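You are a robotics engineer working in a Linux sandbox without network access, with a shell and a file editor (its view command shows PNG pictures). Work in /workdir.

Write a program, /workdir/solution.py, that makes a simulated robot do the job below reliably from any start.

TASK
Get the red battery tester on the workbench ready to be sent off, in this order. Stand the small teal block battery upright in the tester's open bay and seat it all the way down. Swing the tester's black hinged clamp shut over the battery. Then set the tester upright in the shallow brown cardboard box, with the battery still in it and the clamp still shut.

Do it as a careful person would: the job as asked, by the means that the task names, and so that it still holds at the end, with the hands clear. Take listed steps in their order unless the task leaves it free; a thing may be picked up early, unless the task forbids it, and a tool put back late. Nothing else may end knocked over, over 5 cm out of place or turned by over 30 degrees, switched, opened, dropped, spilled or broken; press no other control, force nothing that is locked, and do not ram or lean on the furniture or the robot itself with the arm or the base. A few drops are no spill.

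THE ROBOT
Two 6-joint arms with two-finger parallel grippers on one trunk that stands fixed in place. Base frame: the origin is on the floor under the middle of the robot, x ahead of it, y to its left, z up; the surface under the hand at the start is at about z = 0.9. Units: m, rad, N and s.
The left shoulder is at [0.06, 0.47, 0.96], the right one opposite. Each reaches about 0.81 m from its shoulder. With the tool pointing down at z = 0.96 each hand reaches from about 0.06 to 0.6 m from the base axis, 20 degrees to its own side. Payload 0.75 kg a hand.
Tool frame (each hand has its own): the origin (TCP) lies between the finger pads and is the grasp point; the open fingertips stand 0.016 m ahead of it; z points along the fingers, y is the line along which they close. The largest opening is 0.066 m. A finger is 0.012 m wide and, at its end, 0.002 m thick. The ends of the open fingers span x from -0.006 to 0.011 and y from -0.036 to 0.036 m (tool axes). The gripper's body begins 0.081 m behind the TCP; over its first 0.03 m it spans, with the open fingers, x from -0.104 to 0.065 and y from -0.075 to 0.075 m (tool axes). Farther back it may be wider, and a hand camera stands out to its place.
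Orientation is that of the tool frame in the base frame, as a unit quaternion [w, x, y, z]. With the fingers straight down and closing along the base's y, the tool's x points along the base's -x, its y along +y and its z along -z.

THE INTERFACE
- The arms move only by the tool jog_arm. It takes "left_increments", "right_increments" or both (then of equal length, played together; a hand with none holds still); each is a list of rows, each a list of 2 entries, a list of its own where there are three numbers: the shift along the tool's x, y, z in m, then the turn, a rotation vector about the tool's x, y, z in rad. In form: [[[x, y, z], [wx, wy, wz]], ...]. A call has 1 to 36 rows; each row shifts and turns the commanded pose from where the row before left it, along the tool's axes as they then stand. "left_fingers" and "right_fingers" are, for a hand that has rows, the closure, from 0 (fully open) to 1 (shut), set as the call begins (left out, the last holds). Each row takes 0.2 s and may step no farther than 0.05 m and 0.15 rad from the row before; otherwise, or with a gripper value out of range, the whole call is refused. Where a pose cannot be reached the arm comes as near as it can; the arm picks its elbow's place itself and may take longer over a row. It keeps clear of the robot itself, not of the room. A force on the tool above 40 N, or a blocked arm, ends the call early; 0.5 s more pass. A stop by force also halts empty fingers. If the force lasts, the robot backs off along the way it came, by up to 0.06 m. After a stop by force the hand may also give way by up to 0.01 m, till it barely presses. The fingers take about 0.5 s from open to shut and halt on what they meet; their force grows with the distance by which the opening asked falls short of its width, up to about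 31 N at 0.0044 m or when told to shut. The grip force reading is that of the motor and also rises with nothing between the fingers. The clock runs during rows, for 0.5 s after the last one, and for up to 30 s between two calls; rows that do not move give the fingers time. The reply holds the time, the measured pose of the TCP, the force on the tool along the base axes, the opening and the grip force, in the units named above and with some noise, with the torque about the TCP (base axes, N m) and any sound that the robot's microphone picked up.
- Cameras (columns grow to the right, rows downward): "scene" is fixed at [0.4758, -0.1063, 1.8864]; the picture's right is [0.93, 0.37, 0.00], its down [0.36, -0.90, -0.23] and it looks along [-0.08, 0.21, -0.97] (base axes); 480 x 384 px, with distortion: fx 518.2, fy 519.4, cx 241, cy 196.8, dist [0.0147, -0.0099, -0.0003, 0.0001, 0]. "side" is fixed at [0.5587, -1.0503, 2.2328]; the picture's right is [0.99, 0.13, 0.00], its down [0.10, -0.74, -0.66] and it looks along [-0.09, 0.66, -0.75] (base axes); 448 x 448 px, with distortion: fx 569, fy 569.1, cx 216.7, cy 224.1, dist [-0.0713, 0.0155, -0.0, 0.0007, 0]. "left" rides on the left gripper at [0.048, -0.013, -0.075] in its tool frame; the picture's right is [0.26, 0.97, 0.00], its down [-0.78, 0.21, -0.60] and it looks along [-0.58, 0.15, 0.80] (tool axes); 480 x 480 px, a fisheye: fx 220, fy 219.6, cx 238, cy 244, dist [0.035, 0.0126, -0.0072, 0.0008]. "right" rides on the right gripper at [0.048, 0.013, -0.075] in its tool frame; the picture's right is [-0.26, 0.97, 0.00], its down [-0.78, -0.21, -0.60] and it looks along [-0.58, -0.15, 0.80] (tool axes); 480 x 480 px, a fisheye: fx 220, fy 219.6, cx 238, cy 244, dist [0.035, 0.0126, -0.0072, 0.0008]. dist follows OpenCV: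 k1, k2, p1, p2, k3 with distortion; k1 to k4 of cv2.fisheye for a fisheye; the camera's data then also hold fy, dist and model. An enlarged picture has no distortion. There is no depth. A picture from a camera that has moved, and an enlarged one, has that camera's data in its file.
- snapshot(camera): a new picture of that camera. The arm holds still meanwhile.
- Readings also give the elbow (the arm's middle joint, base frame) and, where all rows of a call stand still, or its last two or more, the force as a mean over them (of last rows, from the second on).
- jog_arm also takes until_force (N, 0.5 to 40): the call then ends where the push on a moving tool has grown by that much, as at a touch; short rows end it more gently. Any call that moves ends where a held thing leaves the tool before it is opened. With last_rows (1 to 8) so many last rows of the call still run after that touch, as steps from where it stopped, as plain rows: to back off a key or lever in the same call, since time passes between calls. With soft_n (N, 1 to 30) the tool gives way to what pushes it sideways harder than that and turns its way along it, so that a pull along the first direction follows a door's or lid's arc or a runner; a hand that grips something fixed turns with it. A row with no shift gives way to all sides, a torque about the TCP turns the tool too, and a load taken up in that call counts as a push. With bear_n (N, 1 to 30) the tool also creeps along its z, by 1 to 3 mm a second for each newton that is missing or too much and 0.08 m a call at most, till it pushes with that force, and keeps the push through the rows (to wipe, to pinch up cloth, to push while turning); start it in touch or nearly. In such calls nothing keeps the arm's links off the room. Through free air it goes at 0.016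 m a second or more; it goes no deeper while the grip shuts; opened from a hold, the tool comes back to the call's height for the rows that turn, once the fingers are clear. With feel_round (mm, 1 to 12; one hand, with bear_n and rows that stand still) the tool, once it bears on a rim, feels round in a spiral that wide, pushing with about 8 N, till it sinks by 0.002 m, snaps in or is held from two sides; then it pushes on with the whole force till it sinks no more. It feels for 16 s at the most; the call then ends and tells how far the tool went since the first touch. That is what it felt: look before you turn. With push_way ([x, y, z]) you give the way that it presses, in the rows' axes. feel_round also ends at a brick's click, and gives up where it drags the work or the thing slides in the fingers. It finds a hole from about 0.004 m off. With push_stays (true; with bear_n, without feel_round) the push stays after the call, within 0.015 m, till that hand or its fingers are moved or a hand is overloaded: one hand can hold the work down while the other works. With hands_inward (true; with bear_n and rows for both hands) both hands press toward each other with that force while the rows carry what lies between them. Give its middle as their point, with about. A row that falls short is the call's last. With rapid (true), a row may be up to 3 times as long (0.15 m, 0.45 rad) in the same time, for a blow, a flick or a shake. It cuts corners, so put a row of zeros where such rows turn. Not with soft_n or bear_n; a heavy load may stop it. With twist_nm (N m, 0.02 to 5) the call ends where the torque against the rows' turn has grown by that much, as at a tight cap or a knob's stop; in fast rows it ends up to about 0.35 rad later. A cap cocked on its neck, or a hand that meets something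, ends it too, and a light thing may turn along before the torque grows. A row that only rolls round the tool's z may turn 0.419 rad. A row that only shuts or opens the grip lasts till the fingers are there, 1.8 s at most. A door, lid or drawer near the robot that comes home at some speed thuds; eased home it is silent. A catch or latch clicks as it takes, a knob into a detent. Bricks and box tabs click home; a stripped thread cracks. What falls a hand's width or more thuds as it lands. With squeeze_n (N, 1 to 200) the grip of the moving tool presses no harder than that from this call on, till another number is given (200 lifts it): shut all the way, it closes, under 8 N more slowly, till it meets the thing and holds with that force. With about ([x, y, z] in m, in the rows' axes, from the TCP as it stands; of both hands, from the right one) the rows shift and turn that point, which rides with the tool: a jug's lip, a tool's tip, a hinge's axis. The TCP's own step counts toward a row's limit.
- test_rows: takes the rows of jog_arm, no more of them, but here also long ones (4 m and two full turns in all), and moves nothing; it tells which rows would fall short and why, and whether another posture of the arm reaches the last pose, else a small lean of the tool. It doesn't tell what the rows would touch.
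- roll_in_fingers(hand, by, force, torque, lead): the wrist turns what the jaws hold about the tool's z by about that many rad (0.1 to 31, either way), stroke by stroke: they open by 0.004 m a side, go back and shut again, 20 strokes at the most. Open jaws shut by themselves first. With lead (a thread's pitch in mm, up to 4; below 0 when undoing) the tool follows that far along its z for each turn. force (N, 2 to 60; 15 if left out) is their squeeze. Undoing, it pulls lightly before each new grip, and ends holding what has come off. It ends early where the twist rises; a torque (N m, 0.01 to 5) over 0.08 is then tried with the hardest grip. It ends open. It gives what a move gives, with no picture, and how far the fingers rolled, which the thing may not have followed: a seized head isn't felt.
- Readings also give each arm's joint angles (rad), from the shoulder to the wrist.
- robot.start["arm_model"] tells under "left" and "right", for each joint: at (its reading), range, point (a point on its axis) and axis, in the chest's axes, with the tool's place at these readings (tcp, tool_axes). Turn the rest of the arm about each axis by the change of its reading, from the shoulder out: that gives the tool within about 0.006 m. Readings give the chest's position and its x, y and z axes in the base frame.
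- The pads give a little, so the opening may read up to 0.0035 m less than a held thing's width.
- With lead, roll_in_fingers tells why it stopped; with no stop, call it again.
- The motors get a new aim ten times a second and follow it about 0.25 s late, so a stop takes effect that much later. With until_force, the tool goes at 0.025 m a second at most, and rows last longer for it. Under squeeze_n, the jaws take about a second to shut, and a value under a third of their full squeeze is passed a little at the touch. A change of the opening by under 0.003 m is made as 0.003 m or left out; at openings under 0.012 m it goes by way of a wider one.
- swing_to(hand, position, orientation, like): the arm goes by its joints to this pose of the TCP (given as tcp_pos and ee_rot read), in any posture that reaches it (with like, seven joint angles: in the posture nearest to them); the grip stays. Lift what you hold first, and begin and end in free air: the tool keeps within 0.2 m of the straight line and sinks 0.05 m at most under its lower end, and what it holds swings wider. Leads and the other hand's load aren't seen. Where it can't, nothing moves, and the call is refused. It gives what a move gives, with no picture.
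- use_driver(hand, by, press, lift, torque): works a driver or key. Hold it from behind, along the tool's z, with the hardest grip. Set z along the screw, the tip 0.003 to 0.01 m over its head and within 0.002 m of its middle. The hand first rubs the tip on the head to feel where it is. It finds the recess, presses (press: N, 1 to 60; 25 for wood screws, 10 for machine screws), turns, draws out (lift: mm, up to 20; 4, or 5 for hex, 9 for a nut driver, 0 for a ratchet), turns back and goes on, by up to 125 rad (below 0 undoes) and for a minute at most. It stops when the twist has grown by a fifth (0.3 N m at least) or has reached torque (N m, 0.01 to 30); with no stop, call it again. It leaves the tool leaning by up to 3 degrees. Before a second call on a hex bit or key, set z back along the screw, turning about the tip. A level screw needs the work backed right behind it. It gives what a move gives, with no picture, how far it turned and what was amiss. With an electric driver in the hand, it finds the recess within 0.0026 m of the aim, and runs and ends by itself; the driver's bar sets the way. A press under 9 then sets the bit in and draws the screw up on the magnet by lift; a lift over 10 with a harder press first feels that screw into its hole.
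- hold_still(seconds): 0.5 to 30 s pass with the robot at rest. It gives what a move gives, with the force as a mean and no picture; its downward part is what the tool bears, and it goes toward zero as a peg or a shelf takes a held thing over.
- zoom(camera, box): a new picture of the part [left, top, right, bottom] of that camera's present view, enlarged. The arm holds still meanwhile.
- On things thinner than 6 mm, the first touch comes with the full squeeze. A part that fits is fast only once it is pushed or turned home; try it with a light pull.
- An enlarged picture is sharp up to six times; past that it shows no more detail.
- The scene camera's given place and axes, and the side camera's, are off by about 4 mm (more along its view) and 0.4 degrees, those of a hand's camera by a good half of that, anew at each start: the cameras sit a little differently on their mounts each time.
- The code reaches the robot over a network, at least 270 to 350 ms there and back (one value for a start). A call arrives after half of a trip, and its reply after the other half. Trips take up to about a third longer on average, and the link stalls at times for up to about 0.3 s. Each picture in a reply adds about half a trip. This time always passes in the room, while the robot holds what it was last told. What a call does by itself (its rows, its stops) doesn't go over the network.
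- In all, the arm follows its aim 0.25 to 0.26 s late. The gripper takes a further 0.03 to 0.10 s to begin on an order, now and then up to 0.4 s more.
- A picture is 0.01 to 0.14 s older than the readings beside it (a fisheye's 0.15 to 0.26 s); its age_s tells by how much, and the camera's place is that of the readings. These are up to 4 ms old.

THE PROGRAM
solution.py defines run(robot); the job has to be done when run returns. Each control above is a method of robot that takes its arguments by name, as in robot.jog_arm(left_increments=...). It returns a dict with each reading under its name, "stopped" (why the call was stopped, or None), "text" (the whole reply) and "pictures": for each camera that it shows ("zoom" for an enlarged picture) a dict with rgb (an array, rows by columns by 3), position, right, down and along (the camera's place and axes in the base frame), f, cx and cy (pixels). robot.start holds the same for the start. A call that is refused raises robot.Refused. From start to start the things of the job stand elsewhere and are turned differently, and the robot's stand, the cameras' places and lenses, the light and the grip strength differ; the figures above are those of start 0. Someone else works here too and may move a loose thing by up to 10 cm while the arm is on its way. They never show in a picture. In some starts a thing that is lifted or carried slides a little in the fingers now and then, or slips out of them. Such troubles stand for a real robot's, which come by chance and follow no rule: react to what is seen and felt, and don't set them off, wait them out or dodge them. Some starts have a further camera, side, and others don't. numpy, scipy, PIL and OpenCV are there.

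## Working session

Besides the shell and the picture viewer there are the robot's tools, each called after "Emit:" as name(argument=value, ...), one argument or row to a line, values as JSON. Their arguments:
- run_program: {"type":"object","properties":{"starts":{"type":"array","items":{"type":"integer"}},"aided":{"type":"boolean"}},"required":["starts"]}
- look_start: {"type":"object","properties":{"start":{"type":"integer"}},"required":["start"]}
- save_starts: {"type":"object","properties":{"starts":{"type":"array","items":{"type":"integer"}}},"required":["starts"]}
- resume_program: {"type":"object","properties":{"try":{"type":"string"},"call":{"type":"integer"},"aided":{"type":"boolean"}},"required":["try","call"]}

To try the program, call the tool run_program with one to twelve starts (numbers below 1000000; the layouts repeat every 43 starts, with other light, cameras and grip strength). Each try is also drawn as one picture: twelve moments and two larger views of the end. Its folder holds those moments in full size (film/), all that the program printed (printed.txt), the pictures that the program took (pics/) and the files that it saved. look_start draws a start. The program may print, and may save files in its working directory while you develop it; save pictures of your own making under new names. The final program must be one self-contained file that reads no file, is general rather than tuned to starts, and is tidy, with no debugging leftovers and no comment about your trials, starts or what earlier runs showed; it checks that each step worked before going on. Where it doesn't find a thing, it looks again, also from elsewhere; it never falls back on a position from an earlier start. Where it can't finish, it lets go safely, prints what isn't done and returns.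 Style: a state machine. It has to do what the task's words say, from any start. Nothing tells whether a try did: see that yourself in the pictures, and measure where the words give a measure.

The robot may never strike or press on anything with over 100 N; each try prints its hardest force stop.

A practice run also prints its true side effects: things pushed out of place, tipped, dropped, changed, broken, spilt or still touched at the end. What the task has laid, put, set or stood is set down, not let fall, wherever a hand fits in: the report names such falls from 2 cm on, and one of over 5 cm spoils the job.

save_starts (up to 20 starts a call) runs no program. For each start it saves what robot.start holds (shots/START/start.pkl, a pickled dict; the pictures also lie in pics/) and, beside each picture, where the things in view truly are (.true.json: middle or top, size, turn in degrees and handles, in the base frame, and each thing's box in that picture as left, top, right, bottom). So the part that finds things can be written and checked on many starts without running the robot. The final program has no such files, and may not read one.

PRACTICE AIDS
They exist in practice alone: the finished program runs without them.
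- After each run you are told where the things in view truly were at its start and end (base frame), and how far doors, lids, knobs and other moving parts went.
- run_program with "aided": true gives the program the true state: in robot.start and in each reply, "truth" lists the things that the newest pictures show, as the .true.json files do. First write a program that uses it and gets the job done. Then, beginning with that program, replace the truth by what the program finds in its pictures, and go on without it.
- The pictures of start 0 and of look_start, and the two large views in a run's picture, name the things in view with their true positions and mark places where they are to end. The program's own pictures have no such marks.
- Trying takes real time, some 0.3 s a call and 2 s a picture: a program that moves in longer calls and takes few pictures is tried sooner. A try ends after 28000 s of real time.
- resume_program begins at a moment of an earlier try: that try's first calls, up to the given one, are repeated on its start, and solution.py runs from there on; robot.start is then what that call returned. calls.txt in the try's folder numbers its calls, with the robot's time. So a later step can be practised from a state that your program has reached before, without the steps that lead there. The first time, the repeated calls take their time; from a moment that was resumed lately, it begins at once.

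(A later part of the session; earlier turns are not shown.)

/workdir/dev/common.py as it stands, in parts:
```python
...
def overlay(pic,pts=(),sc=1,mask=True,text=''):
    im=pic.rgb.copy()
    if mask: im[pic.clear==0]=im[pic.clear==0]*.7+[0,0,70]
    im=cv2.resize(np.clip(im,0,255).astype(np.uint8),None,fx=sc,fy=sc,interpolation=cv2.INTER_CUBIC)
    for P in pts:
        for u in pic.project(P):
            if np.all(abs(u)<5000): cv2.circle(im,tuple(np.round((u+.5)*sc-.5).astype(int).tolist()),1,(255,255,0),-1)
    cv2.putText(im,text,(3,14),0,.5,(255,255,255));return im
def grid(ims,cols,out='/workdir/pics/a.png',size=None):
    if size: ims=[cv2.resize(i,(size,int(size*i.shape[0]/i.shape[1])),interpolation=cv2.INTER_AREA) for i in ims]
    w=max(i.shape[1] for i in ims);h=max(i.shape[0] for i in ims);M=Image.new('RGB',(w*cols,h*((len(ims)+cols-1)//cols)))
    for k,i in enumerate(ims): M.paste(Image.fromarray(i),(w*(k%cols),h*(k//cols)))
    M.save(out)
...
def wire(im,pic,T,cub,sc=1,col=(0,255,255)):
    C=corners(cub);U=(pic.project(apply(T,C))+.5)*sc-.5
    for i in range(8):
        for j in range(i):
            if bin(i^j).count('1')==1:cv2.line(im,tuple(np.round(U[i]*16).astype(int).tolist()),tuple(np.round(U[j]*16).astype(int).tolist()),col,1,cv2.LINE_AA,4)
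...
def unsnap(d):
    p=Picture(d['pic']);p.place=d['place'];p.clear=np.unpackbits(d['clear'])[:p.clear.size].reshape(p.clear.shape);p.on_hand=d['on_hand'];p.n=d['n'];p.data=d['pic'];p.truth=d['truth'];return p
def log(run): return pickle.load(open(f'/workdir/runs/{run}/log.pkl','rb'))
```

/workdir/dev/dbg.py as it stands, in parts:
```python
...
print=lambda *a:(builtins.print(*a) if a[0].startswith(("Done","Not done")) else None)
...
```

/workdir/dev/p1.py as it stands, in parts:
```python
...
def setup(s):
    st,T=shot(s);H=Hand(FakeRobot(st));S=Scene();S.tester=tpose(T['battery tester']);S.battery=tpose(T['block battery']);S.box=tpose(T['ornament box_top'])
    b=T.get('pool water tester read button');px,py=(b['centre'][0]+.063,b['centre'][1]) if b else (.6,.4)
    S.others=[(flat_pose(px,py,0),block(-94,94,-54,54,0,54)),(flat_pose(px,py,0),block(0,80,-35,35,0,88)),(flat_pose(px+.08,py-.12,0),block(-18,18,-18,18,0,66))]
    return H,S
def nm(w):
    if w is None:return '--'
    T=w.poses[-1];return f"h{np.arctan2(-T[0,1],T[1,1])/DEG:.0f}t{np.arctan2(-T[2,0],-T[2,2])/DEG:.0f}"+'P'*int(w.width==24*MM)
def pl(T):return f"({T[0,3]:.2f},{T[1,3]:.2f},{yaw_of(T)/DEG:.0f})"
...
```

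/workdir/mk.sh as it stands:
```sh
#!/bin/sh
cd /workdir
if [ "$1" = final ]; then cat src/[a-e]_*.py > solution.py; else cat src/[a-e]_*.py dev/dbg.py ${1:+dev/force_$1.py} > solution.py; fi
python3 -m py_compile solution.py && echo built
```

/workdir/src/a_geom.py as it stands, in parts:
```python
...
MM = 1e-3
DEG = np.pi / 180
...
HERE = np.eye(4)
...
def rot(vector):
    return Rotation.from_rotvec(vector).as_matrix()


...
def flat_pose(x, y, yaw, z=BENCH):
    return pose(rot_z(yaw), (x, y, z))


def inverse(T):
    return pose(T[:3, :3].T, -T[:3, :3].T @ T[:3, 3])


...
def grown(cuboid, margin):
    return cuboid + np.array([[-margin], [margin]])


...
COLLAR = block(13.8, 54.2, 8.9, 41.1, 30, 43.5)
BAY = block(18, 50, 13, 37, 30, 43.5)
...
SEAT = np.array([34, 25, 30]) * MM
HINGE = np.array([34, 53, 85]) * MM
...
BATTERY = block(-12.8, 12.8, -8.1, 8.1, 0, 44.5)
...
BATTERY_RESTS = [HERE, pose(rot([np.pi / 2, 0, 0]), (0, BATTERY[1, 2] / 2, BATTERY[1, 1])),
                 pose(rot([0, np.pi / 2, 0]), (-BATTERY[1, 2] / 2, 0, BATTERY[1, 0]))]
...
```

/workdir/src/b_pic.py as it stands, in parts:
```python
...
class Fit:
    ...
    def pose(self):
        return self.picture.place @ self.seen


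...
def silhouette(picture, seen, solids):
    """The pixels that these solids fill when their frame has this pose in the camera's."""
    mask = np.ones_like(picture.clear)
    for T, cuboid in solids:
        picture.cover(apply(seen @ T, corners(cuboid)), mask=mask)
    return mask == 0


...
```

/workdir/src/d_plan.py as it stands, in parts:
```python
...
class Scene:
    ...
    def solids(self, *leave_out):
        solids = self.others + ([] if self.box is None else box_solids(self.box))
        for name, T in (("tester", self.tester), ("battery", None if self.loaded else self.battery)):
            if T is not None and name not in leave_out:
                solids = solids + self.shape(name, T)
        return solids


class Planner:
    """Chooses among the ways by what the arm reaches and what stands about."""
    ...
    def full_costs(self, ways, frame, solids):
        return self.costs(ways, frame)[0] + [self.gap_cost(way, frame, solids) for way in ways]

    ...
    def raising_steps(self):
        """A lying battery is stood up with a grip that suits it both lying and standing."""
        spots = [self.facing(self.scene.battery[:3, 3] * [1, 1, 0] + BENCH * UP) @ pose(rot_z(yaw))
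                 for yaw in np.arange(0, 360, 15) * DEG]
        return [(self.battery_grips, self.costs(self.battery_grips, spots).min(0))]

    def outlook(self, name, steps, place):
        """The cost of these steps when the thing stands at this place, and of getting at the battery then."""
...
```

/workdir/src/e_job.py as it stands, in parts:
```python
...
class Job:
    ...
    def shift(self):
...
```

```bash
cd /workdir/dev; cat > h1.py <<'E'
from p1 import *
H,S=setup(2033);P=Planner(H,S)
for T in (flat_pose(.635,.188,143*DEG),flat_pose(.481,.336,135*DEG)):
  S.tester=T
  for yaw in (-177,-130,-90,-45):
    S.battery=flat_pose(.44,.251,yaw*DEG)@pose(rot([np.pi,0,0]),(0,0,.0445))
    st=P.raising_steps();c=P.outlook('battery',st,S.battery)
    tk=P.full_costs(P.battery_grips,S.battery,S.solids('battery'))
    o=f"{yaw} c{c:.0f} n{(tk<50).sum()}"
    for r in (BATTERY_RESTS[1],BATTERY_RESTS[2]):
        f=P.shift('battery',P.battery_grips,st,r,c-3)
        o+=' | '+(nm(f[0])+pl(f[1]) if f else 'none')
    print(o)
E
python3 h1.py
```

```text
-177 c512 n3 | h90t-130(0.42,0.29,-150) | none
-130 c562 n4 | none | h180t-130(0.42,0.24,30)
-90 c512 n4 | h90t-130(0.43,0.26,-75) | h180t-130(0.42,0.29,120)
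-45 c509 n5 | h90t-130(0.43,0.26,-60) | h180t-130(0.42,0.29,120)
-177 c557 n1 | none | none
-130 c562 n2 | none | none
-90 c557 n2 | h90t-130(0.40,0.20,-75) | none
-45 c509 n2 | h90t-130(0.40,0.20,-75) | none
```

```bash
cd /workdir; ./mk.sh resume; ls runs | tail -8; sed -n 175,190p runs/031_start1010/calls.txt | cut -c1-150
```

```text
built
030_start1007
030_start1008
030_start1009
030_start1010
031_start1004
031_start1010
035_start2002
035_start2033
175 337.8 s jog_arm
176 339.2 s jog_arm
177 340.5 s jog_arm
178 341.8 s jog_arm
179 343.6 s jog_arm
180 346.1 s jog_arm
181 349.4 s jog_arm
182 349.8 s zoom
183 355.3 s jog_arm
```

Emit:
resume_program(
  try="031_start1010",
  call=183,
  aided=true,
)

```text
start 1010: the program ran to its end; ended at 385 s after 16 calls; force stops 0; side effects: none; picture: runs/036_start1010/film.png
truly, at the start (base frame, m): block battery middle [0.576, 0.254, 0.924], turned -59.0 degrees; battery tester bay top [0.426, 0.145, 0.93], turned 63.0 degrees; battery tester contact clamp middle [0.408, 0.109, 1.016], turned to 115.0 degrees (shut 0.0, open 115.0); battery tester middle [0.468, 0.152, 0.939], turned 153.0 degrees; ornament box top [0.5, -0.1, 0.904], turned -180.0 degrees; empty can middle [0.4, -0.5, 0.961], turned -90.0 degrees; battery tester test button middle [0.448, 0.187, 0.938], slid to -0.0 (shut 0.0, open 0.004); pool water tester read button middle [0.537, 0.4, 0.943], slid to -0.0 (shut 0.0, open 0.004); pool water tester middle [0.6, 0.4, 0.922], turned -90.0 degrees; pool water tester light cap middle [0.637, 0.4, 0.973], turned to -0.0 degrees (shut 0.0, open 110.0); ornament box middle [0.5, -0.1, 0.93], turned -180.0 degrees
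truly, at the end (base frame, m): block battery middle [0.45, -0.084, 0.958], turned 50.0 degrees; battery tester bay top [0.442, -0.079, 0.934], turned -40.0 degrees; battery tester contact clamp middle [0.446, -0.082, 0.987], turned to -0.0 degrees (shut 0.0, open 115.0); battery tester middle [0.44, -0.121, 0.943], turned 50.0 degrees; ornament box top [0.5, -0.1, 0.904], turned -180.0 degrees; empty can middle [0.4, -0.5, 0.961], turned -90.0 degrees; pool water tester read button middle [0.537, 0.4, 0.943], slid to -0.0 (shut 0.0, open 0.004); battery tester test button middle [0.478, -0.109, 0.942], slid to -0.0 (shut 0.0, open 0.004); ornament box middle [0.5, -0.1, 0.93], turned -180.0 degrees
truly, parts that move: battery tester contact clamp turns from 0 (shut) to 115 (open) degrees: 115 at the start, -0 to 115 on the way, -0 at the end; battery tester test button slides from 0 (shut) to 4 (open) mm: -0 at the start, -0 to -0 on the way, -0 at the end; pool water tester read button slides from 0 (shut) to 4 (open) mm: -0 at the start, -0 to -0 on the way, -0 at the end; pool water tester light cap turns from 0 (shut) to 110 (open) degrees: -0 at the start, -0 to -0 on the way, -0 at the end; battery drawer slides from 0 (shut) to 400 (open) mm: 0 at the start, 0 to 0 on the way, 0 at the end; pool test drawer slides from 0 (shut) to 400 (open) mm: 0 at the start, 0 to 0 on the way, 0 at the end; date label printer power switch turns from 0 (shut) to 36 (open) degrees: -0 at the start, -0 to -0 on the way, -0 at the end; date label printer print button slides from 0 (shut) to 4 (open) mm: -0 at the start, -0 to -0 on the way, -0 at the end
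Done.
```

```bash
cd /workdir; grep -v '^   \.' runs/036_start1010/dbg.txt | cut -c1-200 | head -60; grep -n -E '^(==|!!!)' runs/031_start1010/dbg.txt | cut -c1-160; grep -E '^   \.(1[4-9][0-9]) ' runs/031_start1010/dbg.txt | cut -c1-200
```

```text
== CLEAR_RIGHT_ARM TNone BNone cl115 loadedFalse dq[0 0 0 0 0 0] off[0 0 0]
== SURVEY TNone BNone cl115 loadedFalse dq[0 0 0 0 0 0] off[0 0 0]
   search_tester #5 0.55 0.55 243 (442,-123,0.7 y49 l0.0)
   search_tester #6 0.55 0.55 261 (433,-95,0.0 y50 l0.1)
   search_tester #2 0.27 0.27 122 (456,-149,-43.5 y140 l6.3)
   search_tester #4 0.46 0.46 56 (419,-168,-19.7 y57 l2.1)
   refit_tester #8 0.84 0.84 266 (430,-120,6.3 y52 l5.4)
   clamp_angle 0 0.90
   fit_tester #8 0.88 0.88 291 (430,-120,6.4 y52 l5.2)
   clamp_angle 0 0.89
   fit_tester #8 0.88 0.88 291 (430,-120,6.4 y52 l5.2)
   search_box (505,-103,0.0 y0 l0.0) 0.24
   search_box (505,-103,0.0 y0 l0.0) 0.24
   find_obstacles [694 286 14 26 60] [578 408 64 78 60] [576 390 46 72 96] [572 374 64 30 132]
== DECIDE T(451,-111,4.0 y50 l0.0) BNone cl0 loadedTrue dq[0 0 0 -3 -1 -3] off[0 0 -0]
== WITHDRAW T(451,-111,4.0 y50 l0.0) BNone cl0 loadedTrue dq[0 0 0 -3 -1 -3] off[0 0 -0]
1:== CLEAR_RIGHT_ARM TNone BNone cl115 loadedFalse dq[0 0 0 0 0 0] off[0 0 0]
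2:== SURVEY TNone BNone cl115 loadedFalse dq[0 0 0 0 0 0] off[0 0 0]
24:== DECIDE T(471,154,0.0 y153 l0.0) B(579,257,0.0 y-58 l0.0) cl115 loadedFalse dq[1 -0 0 -4 -2 -1] off[-3 -3 -0]
25:== TAKE_BATTERY T(471,154,0.0 y153 l0.0) B(579,257,0.0 y-58 l0.0) cl115 loadedFalse dq[1 -0 0 -4 -2 -1] off[-3 -3 -0]
40:== SEAT_BATTERY T(471,154,0.0 y153 l0.0) B(578,257,0.0 y-58 l0.0) cl115 loadedFalse dq[1 -0 0 -4 -2 -1] off[-3 -3 -0]
42:!!! the tester has been moved
43:== LET_GO T(471,154,0.0 y153 l0.0) B(578,257,0.0 y-58 l0.0) cl115 loadedFalse dq[1 -0 0 -4 -2 -1] off[-3 -3 -0]
58:== SURVEY T(471,154,0.0 y153 l0.0) B(578,257,0.0 y-58 l0.0) cl115 loadedFalse dq[1 -0 0 -4 -2 -1] off[-3 -3 -0]
80:== DECIDE T(393,132,0.0 y156 l0.0) B(579,254,0.0 y-58 l0.0) cl115 loadedFalse dq[1 0 0 -4 -2 -1] off[-3 -2 -0]
81:== TAKE_BATTERY T(393,132,0.0 y156 l0.0) B(579,254,0.0 y-58 l0.0) cl115 loadedFalse dq[1 0 0 -4 -2 -1] off[-3 -2 -0]
100:== SEAT_BATTERY T(393,132,0.0 y156 l0.0) B(580,255,0.0 y-59 l0.0) cl115 loadedFalse dq[1 0 0 -4 -2 -1] off[-3 -2 0]
130:== INSPECT T(394,132,0.0 y156 l0.0) BNone cl115 loadedTrue dq[1 0 0 -4 -2 -1] off[-4 -2 -0]
138:== DECIDE T(393,131,0.0 y156 l0.0) BNone cl115 loadedTrue dq[1 0 0 -4 -2 -1] off[-4 -2 0]
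139:== SHUT_CLAMP T(393,131,0.0 y156 l0.0) BNone cl115 loadedTrue dq[1 0 0 -4 -2 -1] off[-4 -2 0]
148:== INSPECT T(394,133,0.0 y156 l0.0) BNone cl0 loadedTrue dq[1 0 -0 -4 -1 -1] off[-6 -4 -0]
155:== DECIDE T(394,134,0.0 y156 l0.0) BNone cl0 loadedTrue dq[1 0 -0 -4 -1 -1] off[-6 -5 -0]
156:== SHIFT T(394,134,0.0 y156 l0.0) BNone cl0 loadedTrue dq[1 0 -0 -4 -1 -1] off[-6 -5 -0]
185:== INSPECT T(394,164,0.0 y135 l0.0) BNone cl0 loadedTrue dq[1 0 -0 -4 -1 -1] off[-6 -5 -1]
192:== DECIDE T(401,159,0.0 y135 l0.0) BNone cl0 loadedTrue dq[1 0 -0 -4 -1 -1] off[-7 -6 1]
193:== TAKE_TESTER T(401,159,0.0 y135 l0.0) BNone cl0 loadedTrue dq[1 0 -0 -4 -1 -1] off[-7 -6 1]
209:== BOX_TESTER T(401,159,0.0 y135 l0.0) BNone cl0 loadedTrue dq[1 0 -0 -4 -1 -1] off[-7 -6 -0]
212:!!! the arm stopped short (stopped in row 5 (left hand): the held thing left the tool; the commanded pose is now the measured one)
213:== LET_GO T(401,159,0.0 y135 l0.0) BNone cl0 loadedTrue dq[1 0 -0 -4 -1 -1] off[-7 -6 -0]
215:== SURVEY T(401,159,0.0 y135 l0.0) BNone cl0 loadedTrue dq[1 0 -0 -4 -1 -1] off[-7 -6 -0]
232:== DECIDE T(398,142,0.0 y143 l0.0) BNone cl0 loadedTrue dq[1 0 -0 -4 -1 -2] off[-7 -6 1]
233:== TAKE_TESTER T(398,142,0.0 y143 l0.0) BNone cl0 loadedTrue dq[1 0 -0 -4 -1 -2] off[-7 -6 1]
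249:== BOX_TESTER T(398,141,0.0 y143 l0.0) BNone cl0 loadedTrue dq[1 0 0 -4 -2 -1] off[-7 -6 0]
273:== INSPECT T(435,-114,4.0 y50 l0.0) BNone cl0 loadedTrue dq[1 0 0 -4 -2 -1] off[-7 -6 0]
280:== DECIDE T(444,-121,4.0 y51 l0.0) BNone cl0 loadedTrue dq[1 0 -0 -4 -2 -1] off[-7 -5 -0]
281:== WITHDRAW T(444,-121,4.0 y51 l0.0) BNone cl0 loadedTrue dq[1 0 -0 -4 -2 -1] off[-7 -5 -0]
   .140 t271 n10 p[247 147 276] e[3 -2 -4] q[-1 16]7 s56 F22 op66/0 t[396 139 39]142/0 a[352 141 54]143/0 cl1  
   .142 t274 n8 p[243 150 280] e[-1 1 -0] q[33 1]7 s73 F20 op66/0 t[396 139 39]142/0 a[352 141 54]143/0 cl1  
   .146 t281 n8 p[338 205 192] e[-0 0 3] q[29 -5]10 s202 F14 op66/0 t[396 139 39]142/0 a[352 141 54]143/0 cl1  
   .149 t287 n6 p[337 117 254] e[1 1 -3] q[-4 20]4 s169 F14 op66/0 t[396 139 39]142/0 a[352 141 54]143/0 cl1  
   .152 t297 n19 p[319 90 95] e[1 -3 -2] q[8 7]4 s59 F23 op46/0 t[396 139 39]142/0 a[352 141 54]143/0 cl1  
   .154 t301 n5 p[328 109 73] e[-2 1 -4] q[44 3]8 s78 F24 op46/0 t[396 139 39]142/0 a[352 141 54]143/0 cl1  
   .155 t302 n1 p[330 108 78] e[0 -0 0] q[41 23]11 s76 F8 op46/0 t[396 139 39]142/0 a[352 141 54]143/0 cl1  
   .157 t306 n5 p[340 121 63] e[1 1 1] q[40 6]6 s87 F23 op46/0 t[396 139 39]142/0 a[352 141 54]143/0 cl1  
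   .158 t309 n8 p[340 121 63] e[1 1 1] q[40 7]3 s87 F10 op25/22 t[395 140 40]142/0 a[351 141 54]143/0 cl1  
   .160 t311 n4 p[340 120 75] e[0 -1 -3] q[48 18]10 s82 F10 op25/23 t[392 134 45]143/7 a[350 138 63]140/7 cl8  
   .162 t315 n9 p[289 182 169] e[-1 0 1] q[46 -2]14 s114 F20 op25/23 t[331 183 128]143/24 a[298 198 149]143/52 cl24  
   .165 t322 n4 p[275 199 189] e[-1 0 -1] q[41 6]15 s121 F17 op25/23 t[317 200 148]142/24 a[284 214 169]142/52 cl24  
   .166 t326 n17 p[414 -40 187] e[1 2 -2] q[7 25]3 s47 F25 op24/23 t[410 -84 145]50/25 a[426 -52 167]50/53 cl25  
   .167 t328 n4 p[429 -63 161] e[0 1 -1] q[5 29]5 s36 F27 op24/23 t[424 -107 119]50/25 a[440 -75 140]49/53 cl25  
   .170 t332 n6 p[430 -68 92] e[1 -2 3] q[9 -2]8 s60 F8 op24/23 t[431 -117 56]50/16 a[445 -84 74]50/53 cl16  
   .172 t334 n3 p[426 -63 91] e[2 -1 3] q[43 -3]5 s67 F27 op24/22 t[429 -113 55]50/15 a[443 -79 74]50/52 cl16  
   .173 t335 n2 p[424 -62 90] e[-0 0 3] q[38 -2]4 s70 F21 op24/23 t[427 -112 55]50/14 a[441 -78 73]50/51 cl16  
   .174 t336 n2 p[424 -62 88] e[-1 -0 3] q[-3 18]14 s68 F20 op24/23 t[428 -113 54]50/14 a[441 -79 72]50/50 cl14  
   .175 t338 n2 p[424 -62 87] e[-0 -0 3] q[-4 7]11 s67 F22 op24/23 t[429 -114 53]50/13 a[442 -80 71]50/49 cl13  
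   .176 t339 n2 p[424 -60 72] e[-0 1 -11] q[10 -3]8 s70 F6 op24/23 t[437 -118 46]50/3 a[448 -82 61]50/39 cl2  
   .177 t340 n2 p[424 -61 68] e[-0 1 1] q[7 2]14 s69 F21 op24/23 t[438 -119 44]51/1 a[449 -83 59]51/37 cl-0  ['heard: click']
   .178 t342 n2 p[425 -62 68] e[0 -0 3] q[4 1]13 s69 F12 op24/23 t[439 -121 44]51/0 a[449 -84 59]51/37 cl-0  
   .179 t344 n4 p[425 -63 67] e[0 -2 2] q[6 1]11 s69 F6 op46/0 t[440 -121 43]50/0 a[450 -84 58]50/36 cl-0  
   .180 t346 n8 p[399 -42 107] e[1 -0 -6] q[49 1]4 s85 F23 op46/0 t[440 -121 43]50/0 a[450 -84 58]50/36 cl-0  
   .181 t349 n11 p[436 16 175] e[-0 2 6] q[-2 27]13 s67 F23 op66/0 t[440 -121 43]50/0 a[450 -84 58]50/36 cl-0  
   .183 t355 n15 p[303 193 284] e[-1 1 4] q[29 18]7 s71 F9 op66/0 t[440 -121 43]50/0 a[450 -84 58]50/36 cl-0  
```

View /workdir/runs/036_start1010/film.png

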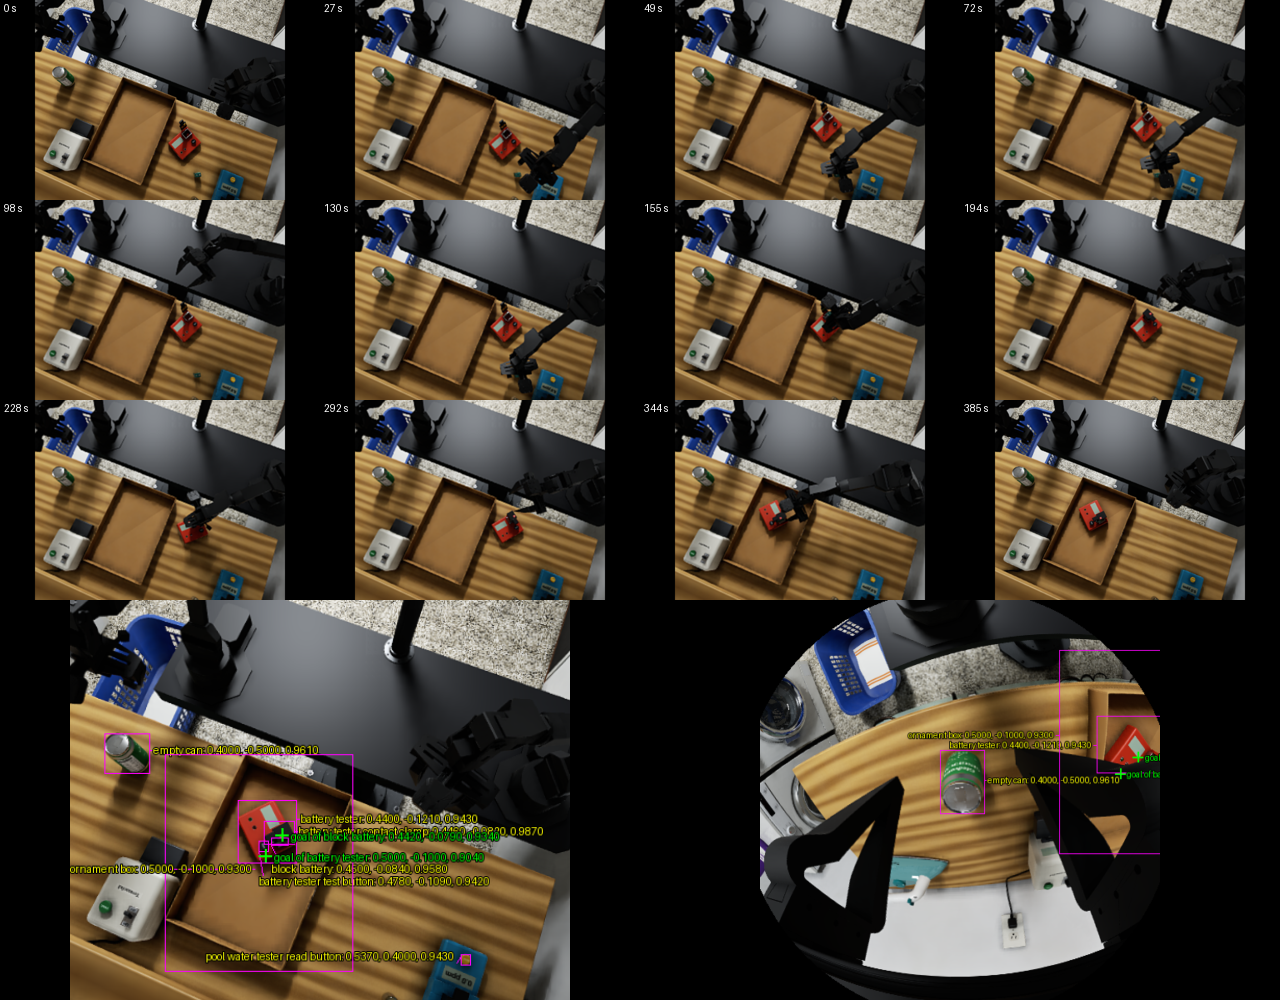

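```bash
cd /workdir/dev; cat l1.py; cat > l3.py <<'E'
from common import *
L=log('036_start1010')
ims=[]
for n,l in L:
    if n=='fit_tester':
        p=unsnap(l['p']);seen=l['seen']
        room, near = grown(BAY, MM), grown(BAY, 15 * MM)
        room[1, 2], near[:, 2] = HINGE[2], (COLLAR[1, 2], HINGE[2])
        own, inside, around = (silhouette(p, seen, [(HERE, part)]) for part in (BATTERY + SEAT, room, near))
        speck = np.ones((int(2 * MM * p.focus[0] / np.linalg.norm(seen[:3, 3])) | 1,) * 2)
        teal = cv2.morphologyEx(p.teal.astype(np.uint8), cv2.MORPH_OPEN, speck) > 0
        print((teal & around & ~inside).sum()/own.sum(), inverse(seen)[:3,3])
        im=overlay(p,sc=1,mask=False);wire(im,p,seen,BATTERY+SEAT);wire(im,p,seen,room,col=(255,255,0));ims=[im,np.dstack([teal*255]*3).astype(np.uint8)]
grid(ims,2)
E
python3 l3.py
```

```text
from common import *
from multiprocessing import Pool
def stick(picture,seen):
    room=grown(BAY,MM);room[1,2]=HINGE[2]
    near=grown(BATTERY,20*MM)+SEAT;near[:,2]=COLLAR[1,2],HINGE[2]
    own,inside,around=(silhouette(picture,seen,[(HERE,part)]) for part in (BATTERY+SEAT,room,near))
    speck=np.ones((int(0.002*picture.focus[0]/np.linalg.norm(seen[:3,3]))|1,)*2)
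    teal=cv2.morphologyEx(picture.teal.astype(np.uint8),cv2.MORPH_OPEN,speck)>0
    return (teal&around&~inside).sum()/own.sum()
def work(name):
    out=[];last=None
    for k,d in log(name):
        if k!='clamp_angle' or d['r'][0]>15*DEG:continue
        tr=d['p']['truth'];b=tr.get('block battery');t=tr.get('battery tester')
        if not b or not t:continue
        off=apply(inverse(tpose(t)),[*b['centre'][:2],0])[:2]-SEAT[:2]
        if np.linalg.norm(off)>.03:continue
        if last==d['p']['n']:out.pop()
        last=d['p']['n'];out.append((int(battery_sticks_out(unsnap(d["p"]),d["seen"])),name,last,b['tilt'],np.round(off*1e3).tolist()))
    return out
names=[r.split('/')[-2] for r in sorted(glob.glob('/workdir/runs/02[0-9]*/log.pkl')+glob.glob('/workdir/runs/03*/log.pkl'))]
R=sorted(sum(Pool(2).map(work,names),[]),reverse=True);print(len(R))
for r in R[:8]:print(r)
print([r for r in R if r[3]>4])
0.0 [0.0965 0.18   0.2173]
0.0 [0.0965 0.18   0.2173]
```

View /workdir/pics/a.png

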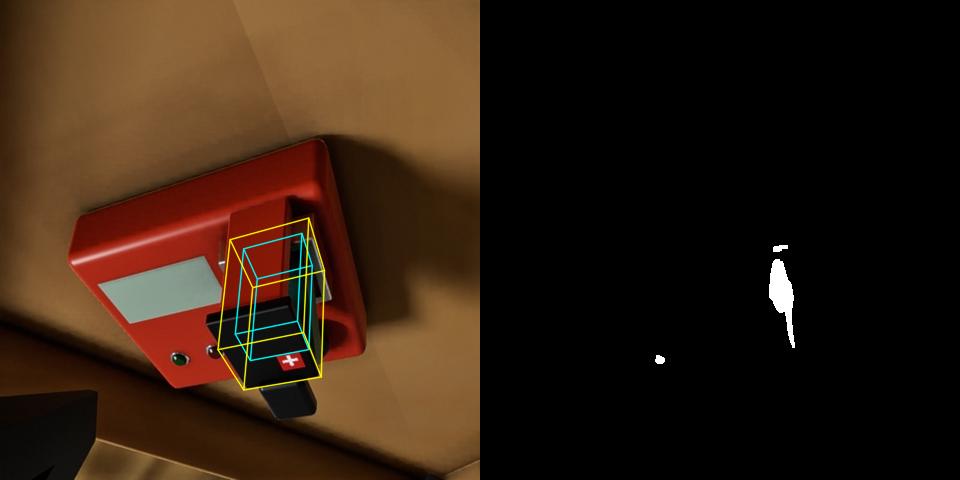

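```bash
cd /workdir/dev; python3 p1.py > /tmp/p1_after.txt; cat /tmp/p1_after.txt | cut -c1-170; grep -c TURN /tmp/p1_before.txt /tmp/p1_after.txt; cd ..; ./mk.sh
```

```text
pushes h-40t15 h-40t30 h-40t45 h-40t60 h-20t15 h-20t30 h-20t45 h-20t60 h-0t15 h-0t30 h-0t45 h-0t60 h20t15 h20t30 h20t45 h20t60 h40t15 h40t30 h40t45 h40t60 h-140t15 h-140t
shut_grips h-90t47P h-90t50P h-90t53P h-90t56P h90t-0 h90t5 h90t10 h90t15 h90t20 h90t25 h90t30 h90t35 h90t40 h90t45 h90t50 h90t55 h-90t-0 h-90t5 h-90t10 h-90t15 h-90t20 h
0 (0.55,0.14,-27) 13 SHIFT h-0t45 (0.46,0.26,30) ins h90t15 2.9 push h-0t45 0.0 lift h-90t50P 0.4 5s
1 (0.60,0.16,36) 14 SHIFT h-90t50P (0.51,0.19,135) ins h90t30 0.1 push h180t45 0.0 lift h-90t50P 0.4 5s
2 (0.54,0.12,10) 13 SHIFT h-90t50P (0.39,0.15,-30) ins h90t40 3.7 push h-0t45 0.0 lift h-90t50P 0.4 6s
3 (0.53,0.19,-84) | 21 TURN h90t15 (0.47,0.22,-15) ins h90t25 0.0 push h20t45 0.3 lift h-90t50P 0.2 5s
4 (0.45,0.15,-176) | 21 TURN h90t-0 (0.45,0.15,120) ins h90t30 1.9 push h180t45 0.0 lift h-90t50P 0.4 7s
5 (0.41,0.11,9) 8 SHIFT h90t5 (0.41,0.17,-15) 8 BAT h90t-20 ins h90t20 0.1 push h-0t45 0.0 lift h-90t50P 0.4 6s
6 (0.42,0.13,82) ins h90t15 0.7 push h180t45 0.0 lift h-90t50P 0.4 4s
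7 (0.57,0.23,2) 12 SHIFT h-0t50 (0.39,0.17,0) ins h90t20 0.4 push h-0t45 0.0 lift h-90t50P 0.4 6s
8 (0.56,0.13,-91) 8 SHIFT h90t30 (0.53,0.22,150) ins h90t35 2.0 push h180t45 0.0 lift h-90t50P 0.4 6s
9 (0.59,0.10,-122) 105 SHIFT h90t35 (0.41,0.28,165) ins h90t15 2.9 push h180t45 0.0 lift h-90t50P 2.0 7s
10 (0.51,0.16,-107) | 21 TURN h90t15 (0.45,0.19,-30) ins h90t25 0.2 push h40t45 1.3 lift h-90t50P 0.3 5s
11 (0.60,0.18,169) | 21 TURN h90t40 (0.51,0.21,150) ins h90t45 1.4 push h180t45 0.0 lift h-90t50P 0.4 5s
12 (0.64,0.19,143) 13 SHIFT h180t45 (0.49,0.34,135) ins h90t40 2.5 push h180t45 0.0 lift h-90t47P 0.5 6s
13 (0.62,0.14,17) 15 SHIFT h-0t50 (0.45,0.29,45) ins h90t20 0.1 push h-0t45 0.0 lift h-90t50P 0.4 6s
14 (0.58,0.23,21) 8 SHIFT h-90t47P (0.43,0.41,60) ins h90t25 0.0 push h-0t45 0.0 lift h-90t50P 0.1 5s
15 (0.59,0.12,-10) 16 SHIFT h-0t50 (0.41,0.21,0) ins h90t15 0.3 push h-0t45 0.0 lift h-90t50P 0.4 6s
16 (0.46,0.15,55) 12 SHIFT h-0t50 (0.40,0.18,75) ins h90t20 0.1 push h180t45 0.0 lift h-90t50P 0.4 6s
17 (0.41,0.14,-117) | 21 TURN h90t5 (0.41,0.14,-30) ins h90t25 0.0 push h20t45 0.3 lift h-90t50P 0.4 5s
18 (0.55,0.18,-94) | 21 TURN h90t20 (0.46,0.18,-30) ins h90t25 0.0 push h40t45 1.3 lift h-90t50P 0.4 6s
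19 (0.62,0.26,19) 12 SHIFT h-0t50 (0.44,0.23,0) 55 BAT h-0t-30 ins h90t20 0.1 push h-0t45 0.0 lift h-90t50P 0.1 5s
20 (0.50,0.09,133) 20 SHIFT h90t5 (0.47,0.15,135) ins h90t25 0.0 push h180t45 0.0 lift h-90t50P 2.1 6s
21 (0.47,0.15,153) | 21 TURN h90t-0 (0.47,0.15,120) ins h90t25 0.0 push h180t45 0.0 lift h-90t50P 0.4 5s
22 (0.43,0.16,-73) 64 BAT h-0t10 | 21 TURN h90t-0 (0.43,0.16,-30) ins h90t20 0.1 push h-0t45 0.0 lift h-90t50P 0.4 6s
23 (0.39,0.13,166) | 21 TURN h90t-0 (0.39,0.16,120) ins h90t15 1.0 push h180t45 0.0 lift h-90t50P 0.4 5s
24 (0.57,0.21,95) ins h180t30 7.7 push h180t45 0.0 lift h-90t50P 0.4 4s
25 (0.63,0.18,148) 14 SHIFT h180t45 (0.54,0.27,135) 7 BAT h-0t-30 ins h90t15 0.3 push h180t45 0.0 lift h-90t47P 0.5 6s
26 (0.46,0.11,117) ins h90t15 1.0 push h180t45 0.0 lift h-90t50P 2.1 4s
27 (0.46,0.22,175) 8 BAT h-0t-20 | 21 TURN h90t-0 (0.46,0.22,120) ins h90t25 0.0 push h180t45 0.0 lift h-90t50P 0.2 6s
28 (0.61,0.12,-15) 207 BAT h90t-30 | 26 TURN h-0t50 (0.55,0.12,0) ins h-0t40 8.0 push h-20t45 0.3 lift h-90t47P 1.1 7s
29 (0.46,0.07,-5) 12 SHIFT h-90t50P (0.40,0.19,0) ins h90t25 2.7 push h-0t45 0.0 lift h-90t50P 3.4 6s
30 (0.42,0.10,84) 8 SHIFT h-90t50P (0.42,0.10,120) 114 BAT h-0t20 ins h90t25 0.1 push h180t45 0.0 lift h-90t50P 0.4 6s
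31 (0.65,0.20,-151) 11 SHIFT h90t35 (0.56,0.29,150) 60 BAT h-90t30 ins h90t15 1.7 push h180t45 0.0 lift h-90t47P 0.5 6s
32 (0.53,0.16,1) 7 SHIFT h-90t50P (0.44,0.31,30) ins h90t25 0.2 push h-0t45 0.0 lift h-90t50P 0.2 5s
33 (0.59,0.20,1) | 23 TURN h-0t50 (0.47,0.23,45) ins h-0t30 7.1 push h-0t45 0.0 lift h-90t47P 0.8 6s
34 (0.58,0.30,-97) | 21 TURN h90t15 (0.52,0.30,165) ins h90t25 0.0 push h40t45 1.3 lift h-90t50P 0.1 5s
35 (0.42,0.11,-24) 69 SHIFT h-90t50P (0.39,0.17,-15) ins h90t30 0.4 push h-0t45 0.0 lift h-90t50P 2.1 6s
36 (0.40,0.14,-172) | 21 TURN h90t-0 (0.40,0.17,120) ins h90t25 0.0 push h180t45 0.0 lift h-90t50P 0.2 5s
37 (0.56,0.12,-159) | 21 TURN h90t20 (0.53,0.21,150) ins h90t25 0.0 push h140t45 1.4 lift h-90t50P 0.4 5s
38 (0.55,0.10,-144) 12 SHIFT h90t25 (0.49,0.19,150) ins h90t25 2.8 push h180t45 0.0 lift h-90t50P 2.1 6s
39 (0.55,0.11,-50) 15 SHIFT h-0t50 (0.40,0.17,-15) 64 BAT h-0t10 ins h90t20 0.1 push h-0t45 0.0 lift h-90t50P 0.4 6s
40 (0.64,0.23,94) 13 SHIFT h-90t50P (0.52,0.23,120) 9 BAT h90t-30 ins h90t15 0.3 push h180t45 0.0 lift h-90t47P 0.7 5s
41 (0.43,0.11,-175) 8 BAT h-0t-10 | 22 TURN h90t-0 (0.43,0.17,135) ins h90t20 0.1 push h180t45 0.0 lift h-90t50P 0.4 6s
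42 (0.52,0.12,83) 10 SHIFT h-90t50P (0.40,0.09,105) ins h90t20 0.1 push h180t45 0.0 lift h-90t50P 2.1 6s
/tmp/p1_before.txt:16
/tmp/p1_after.txt:16
built
```

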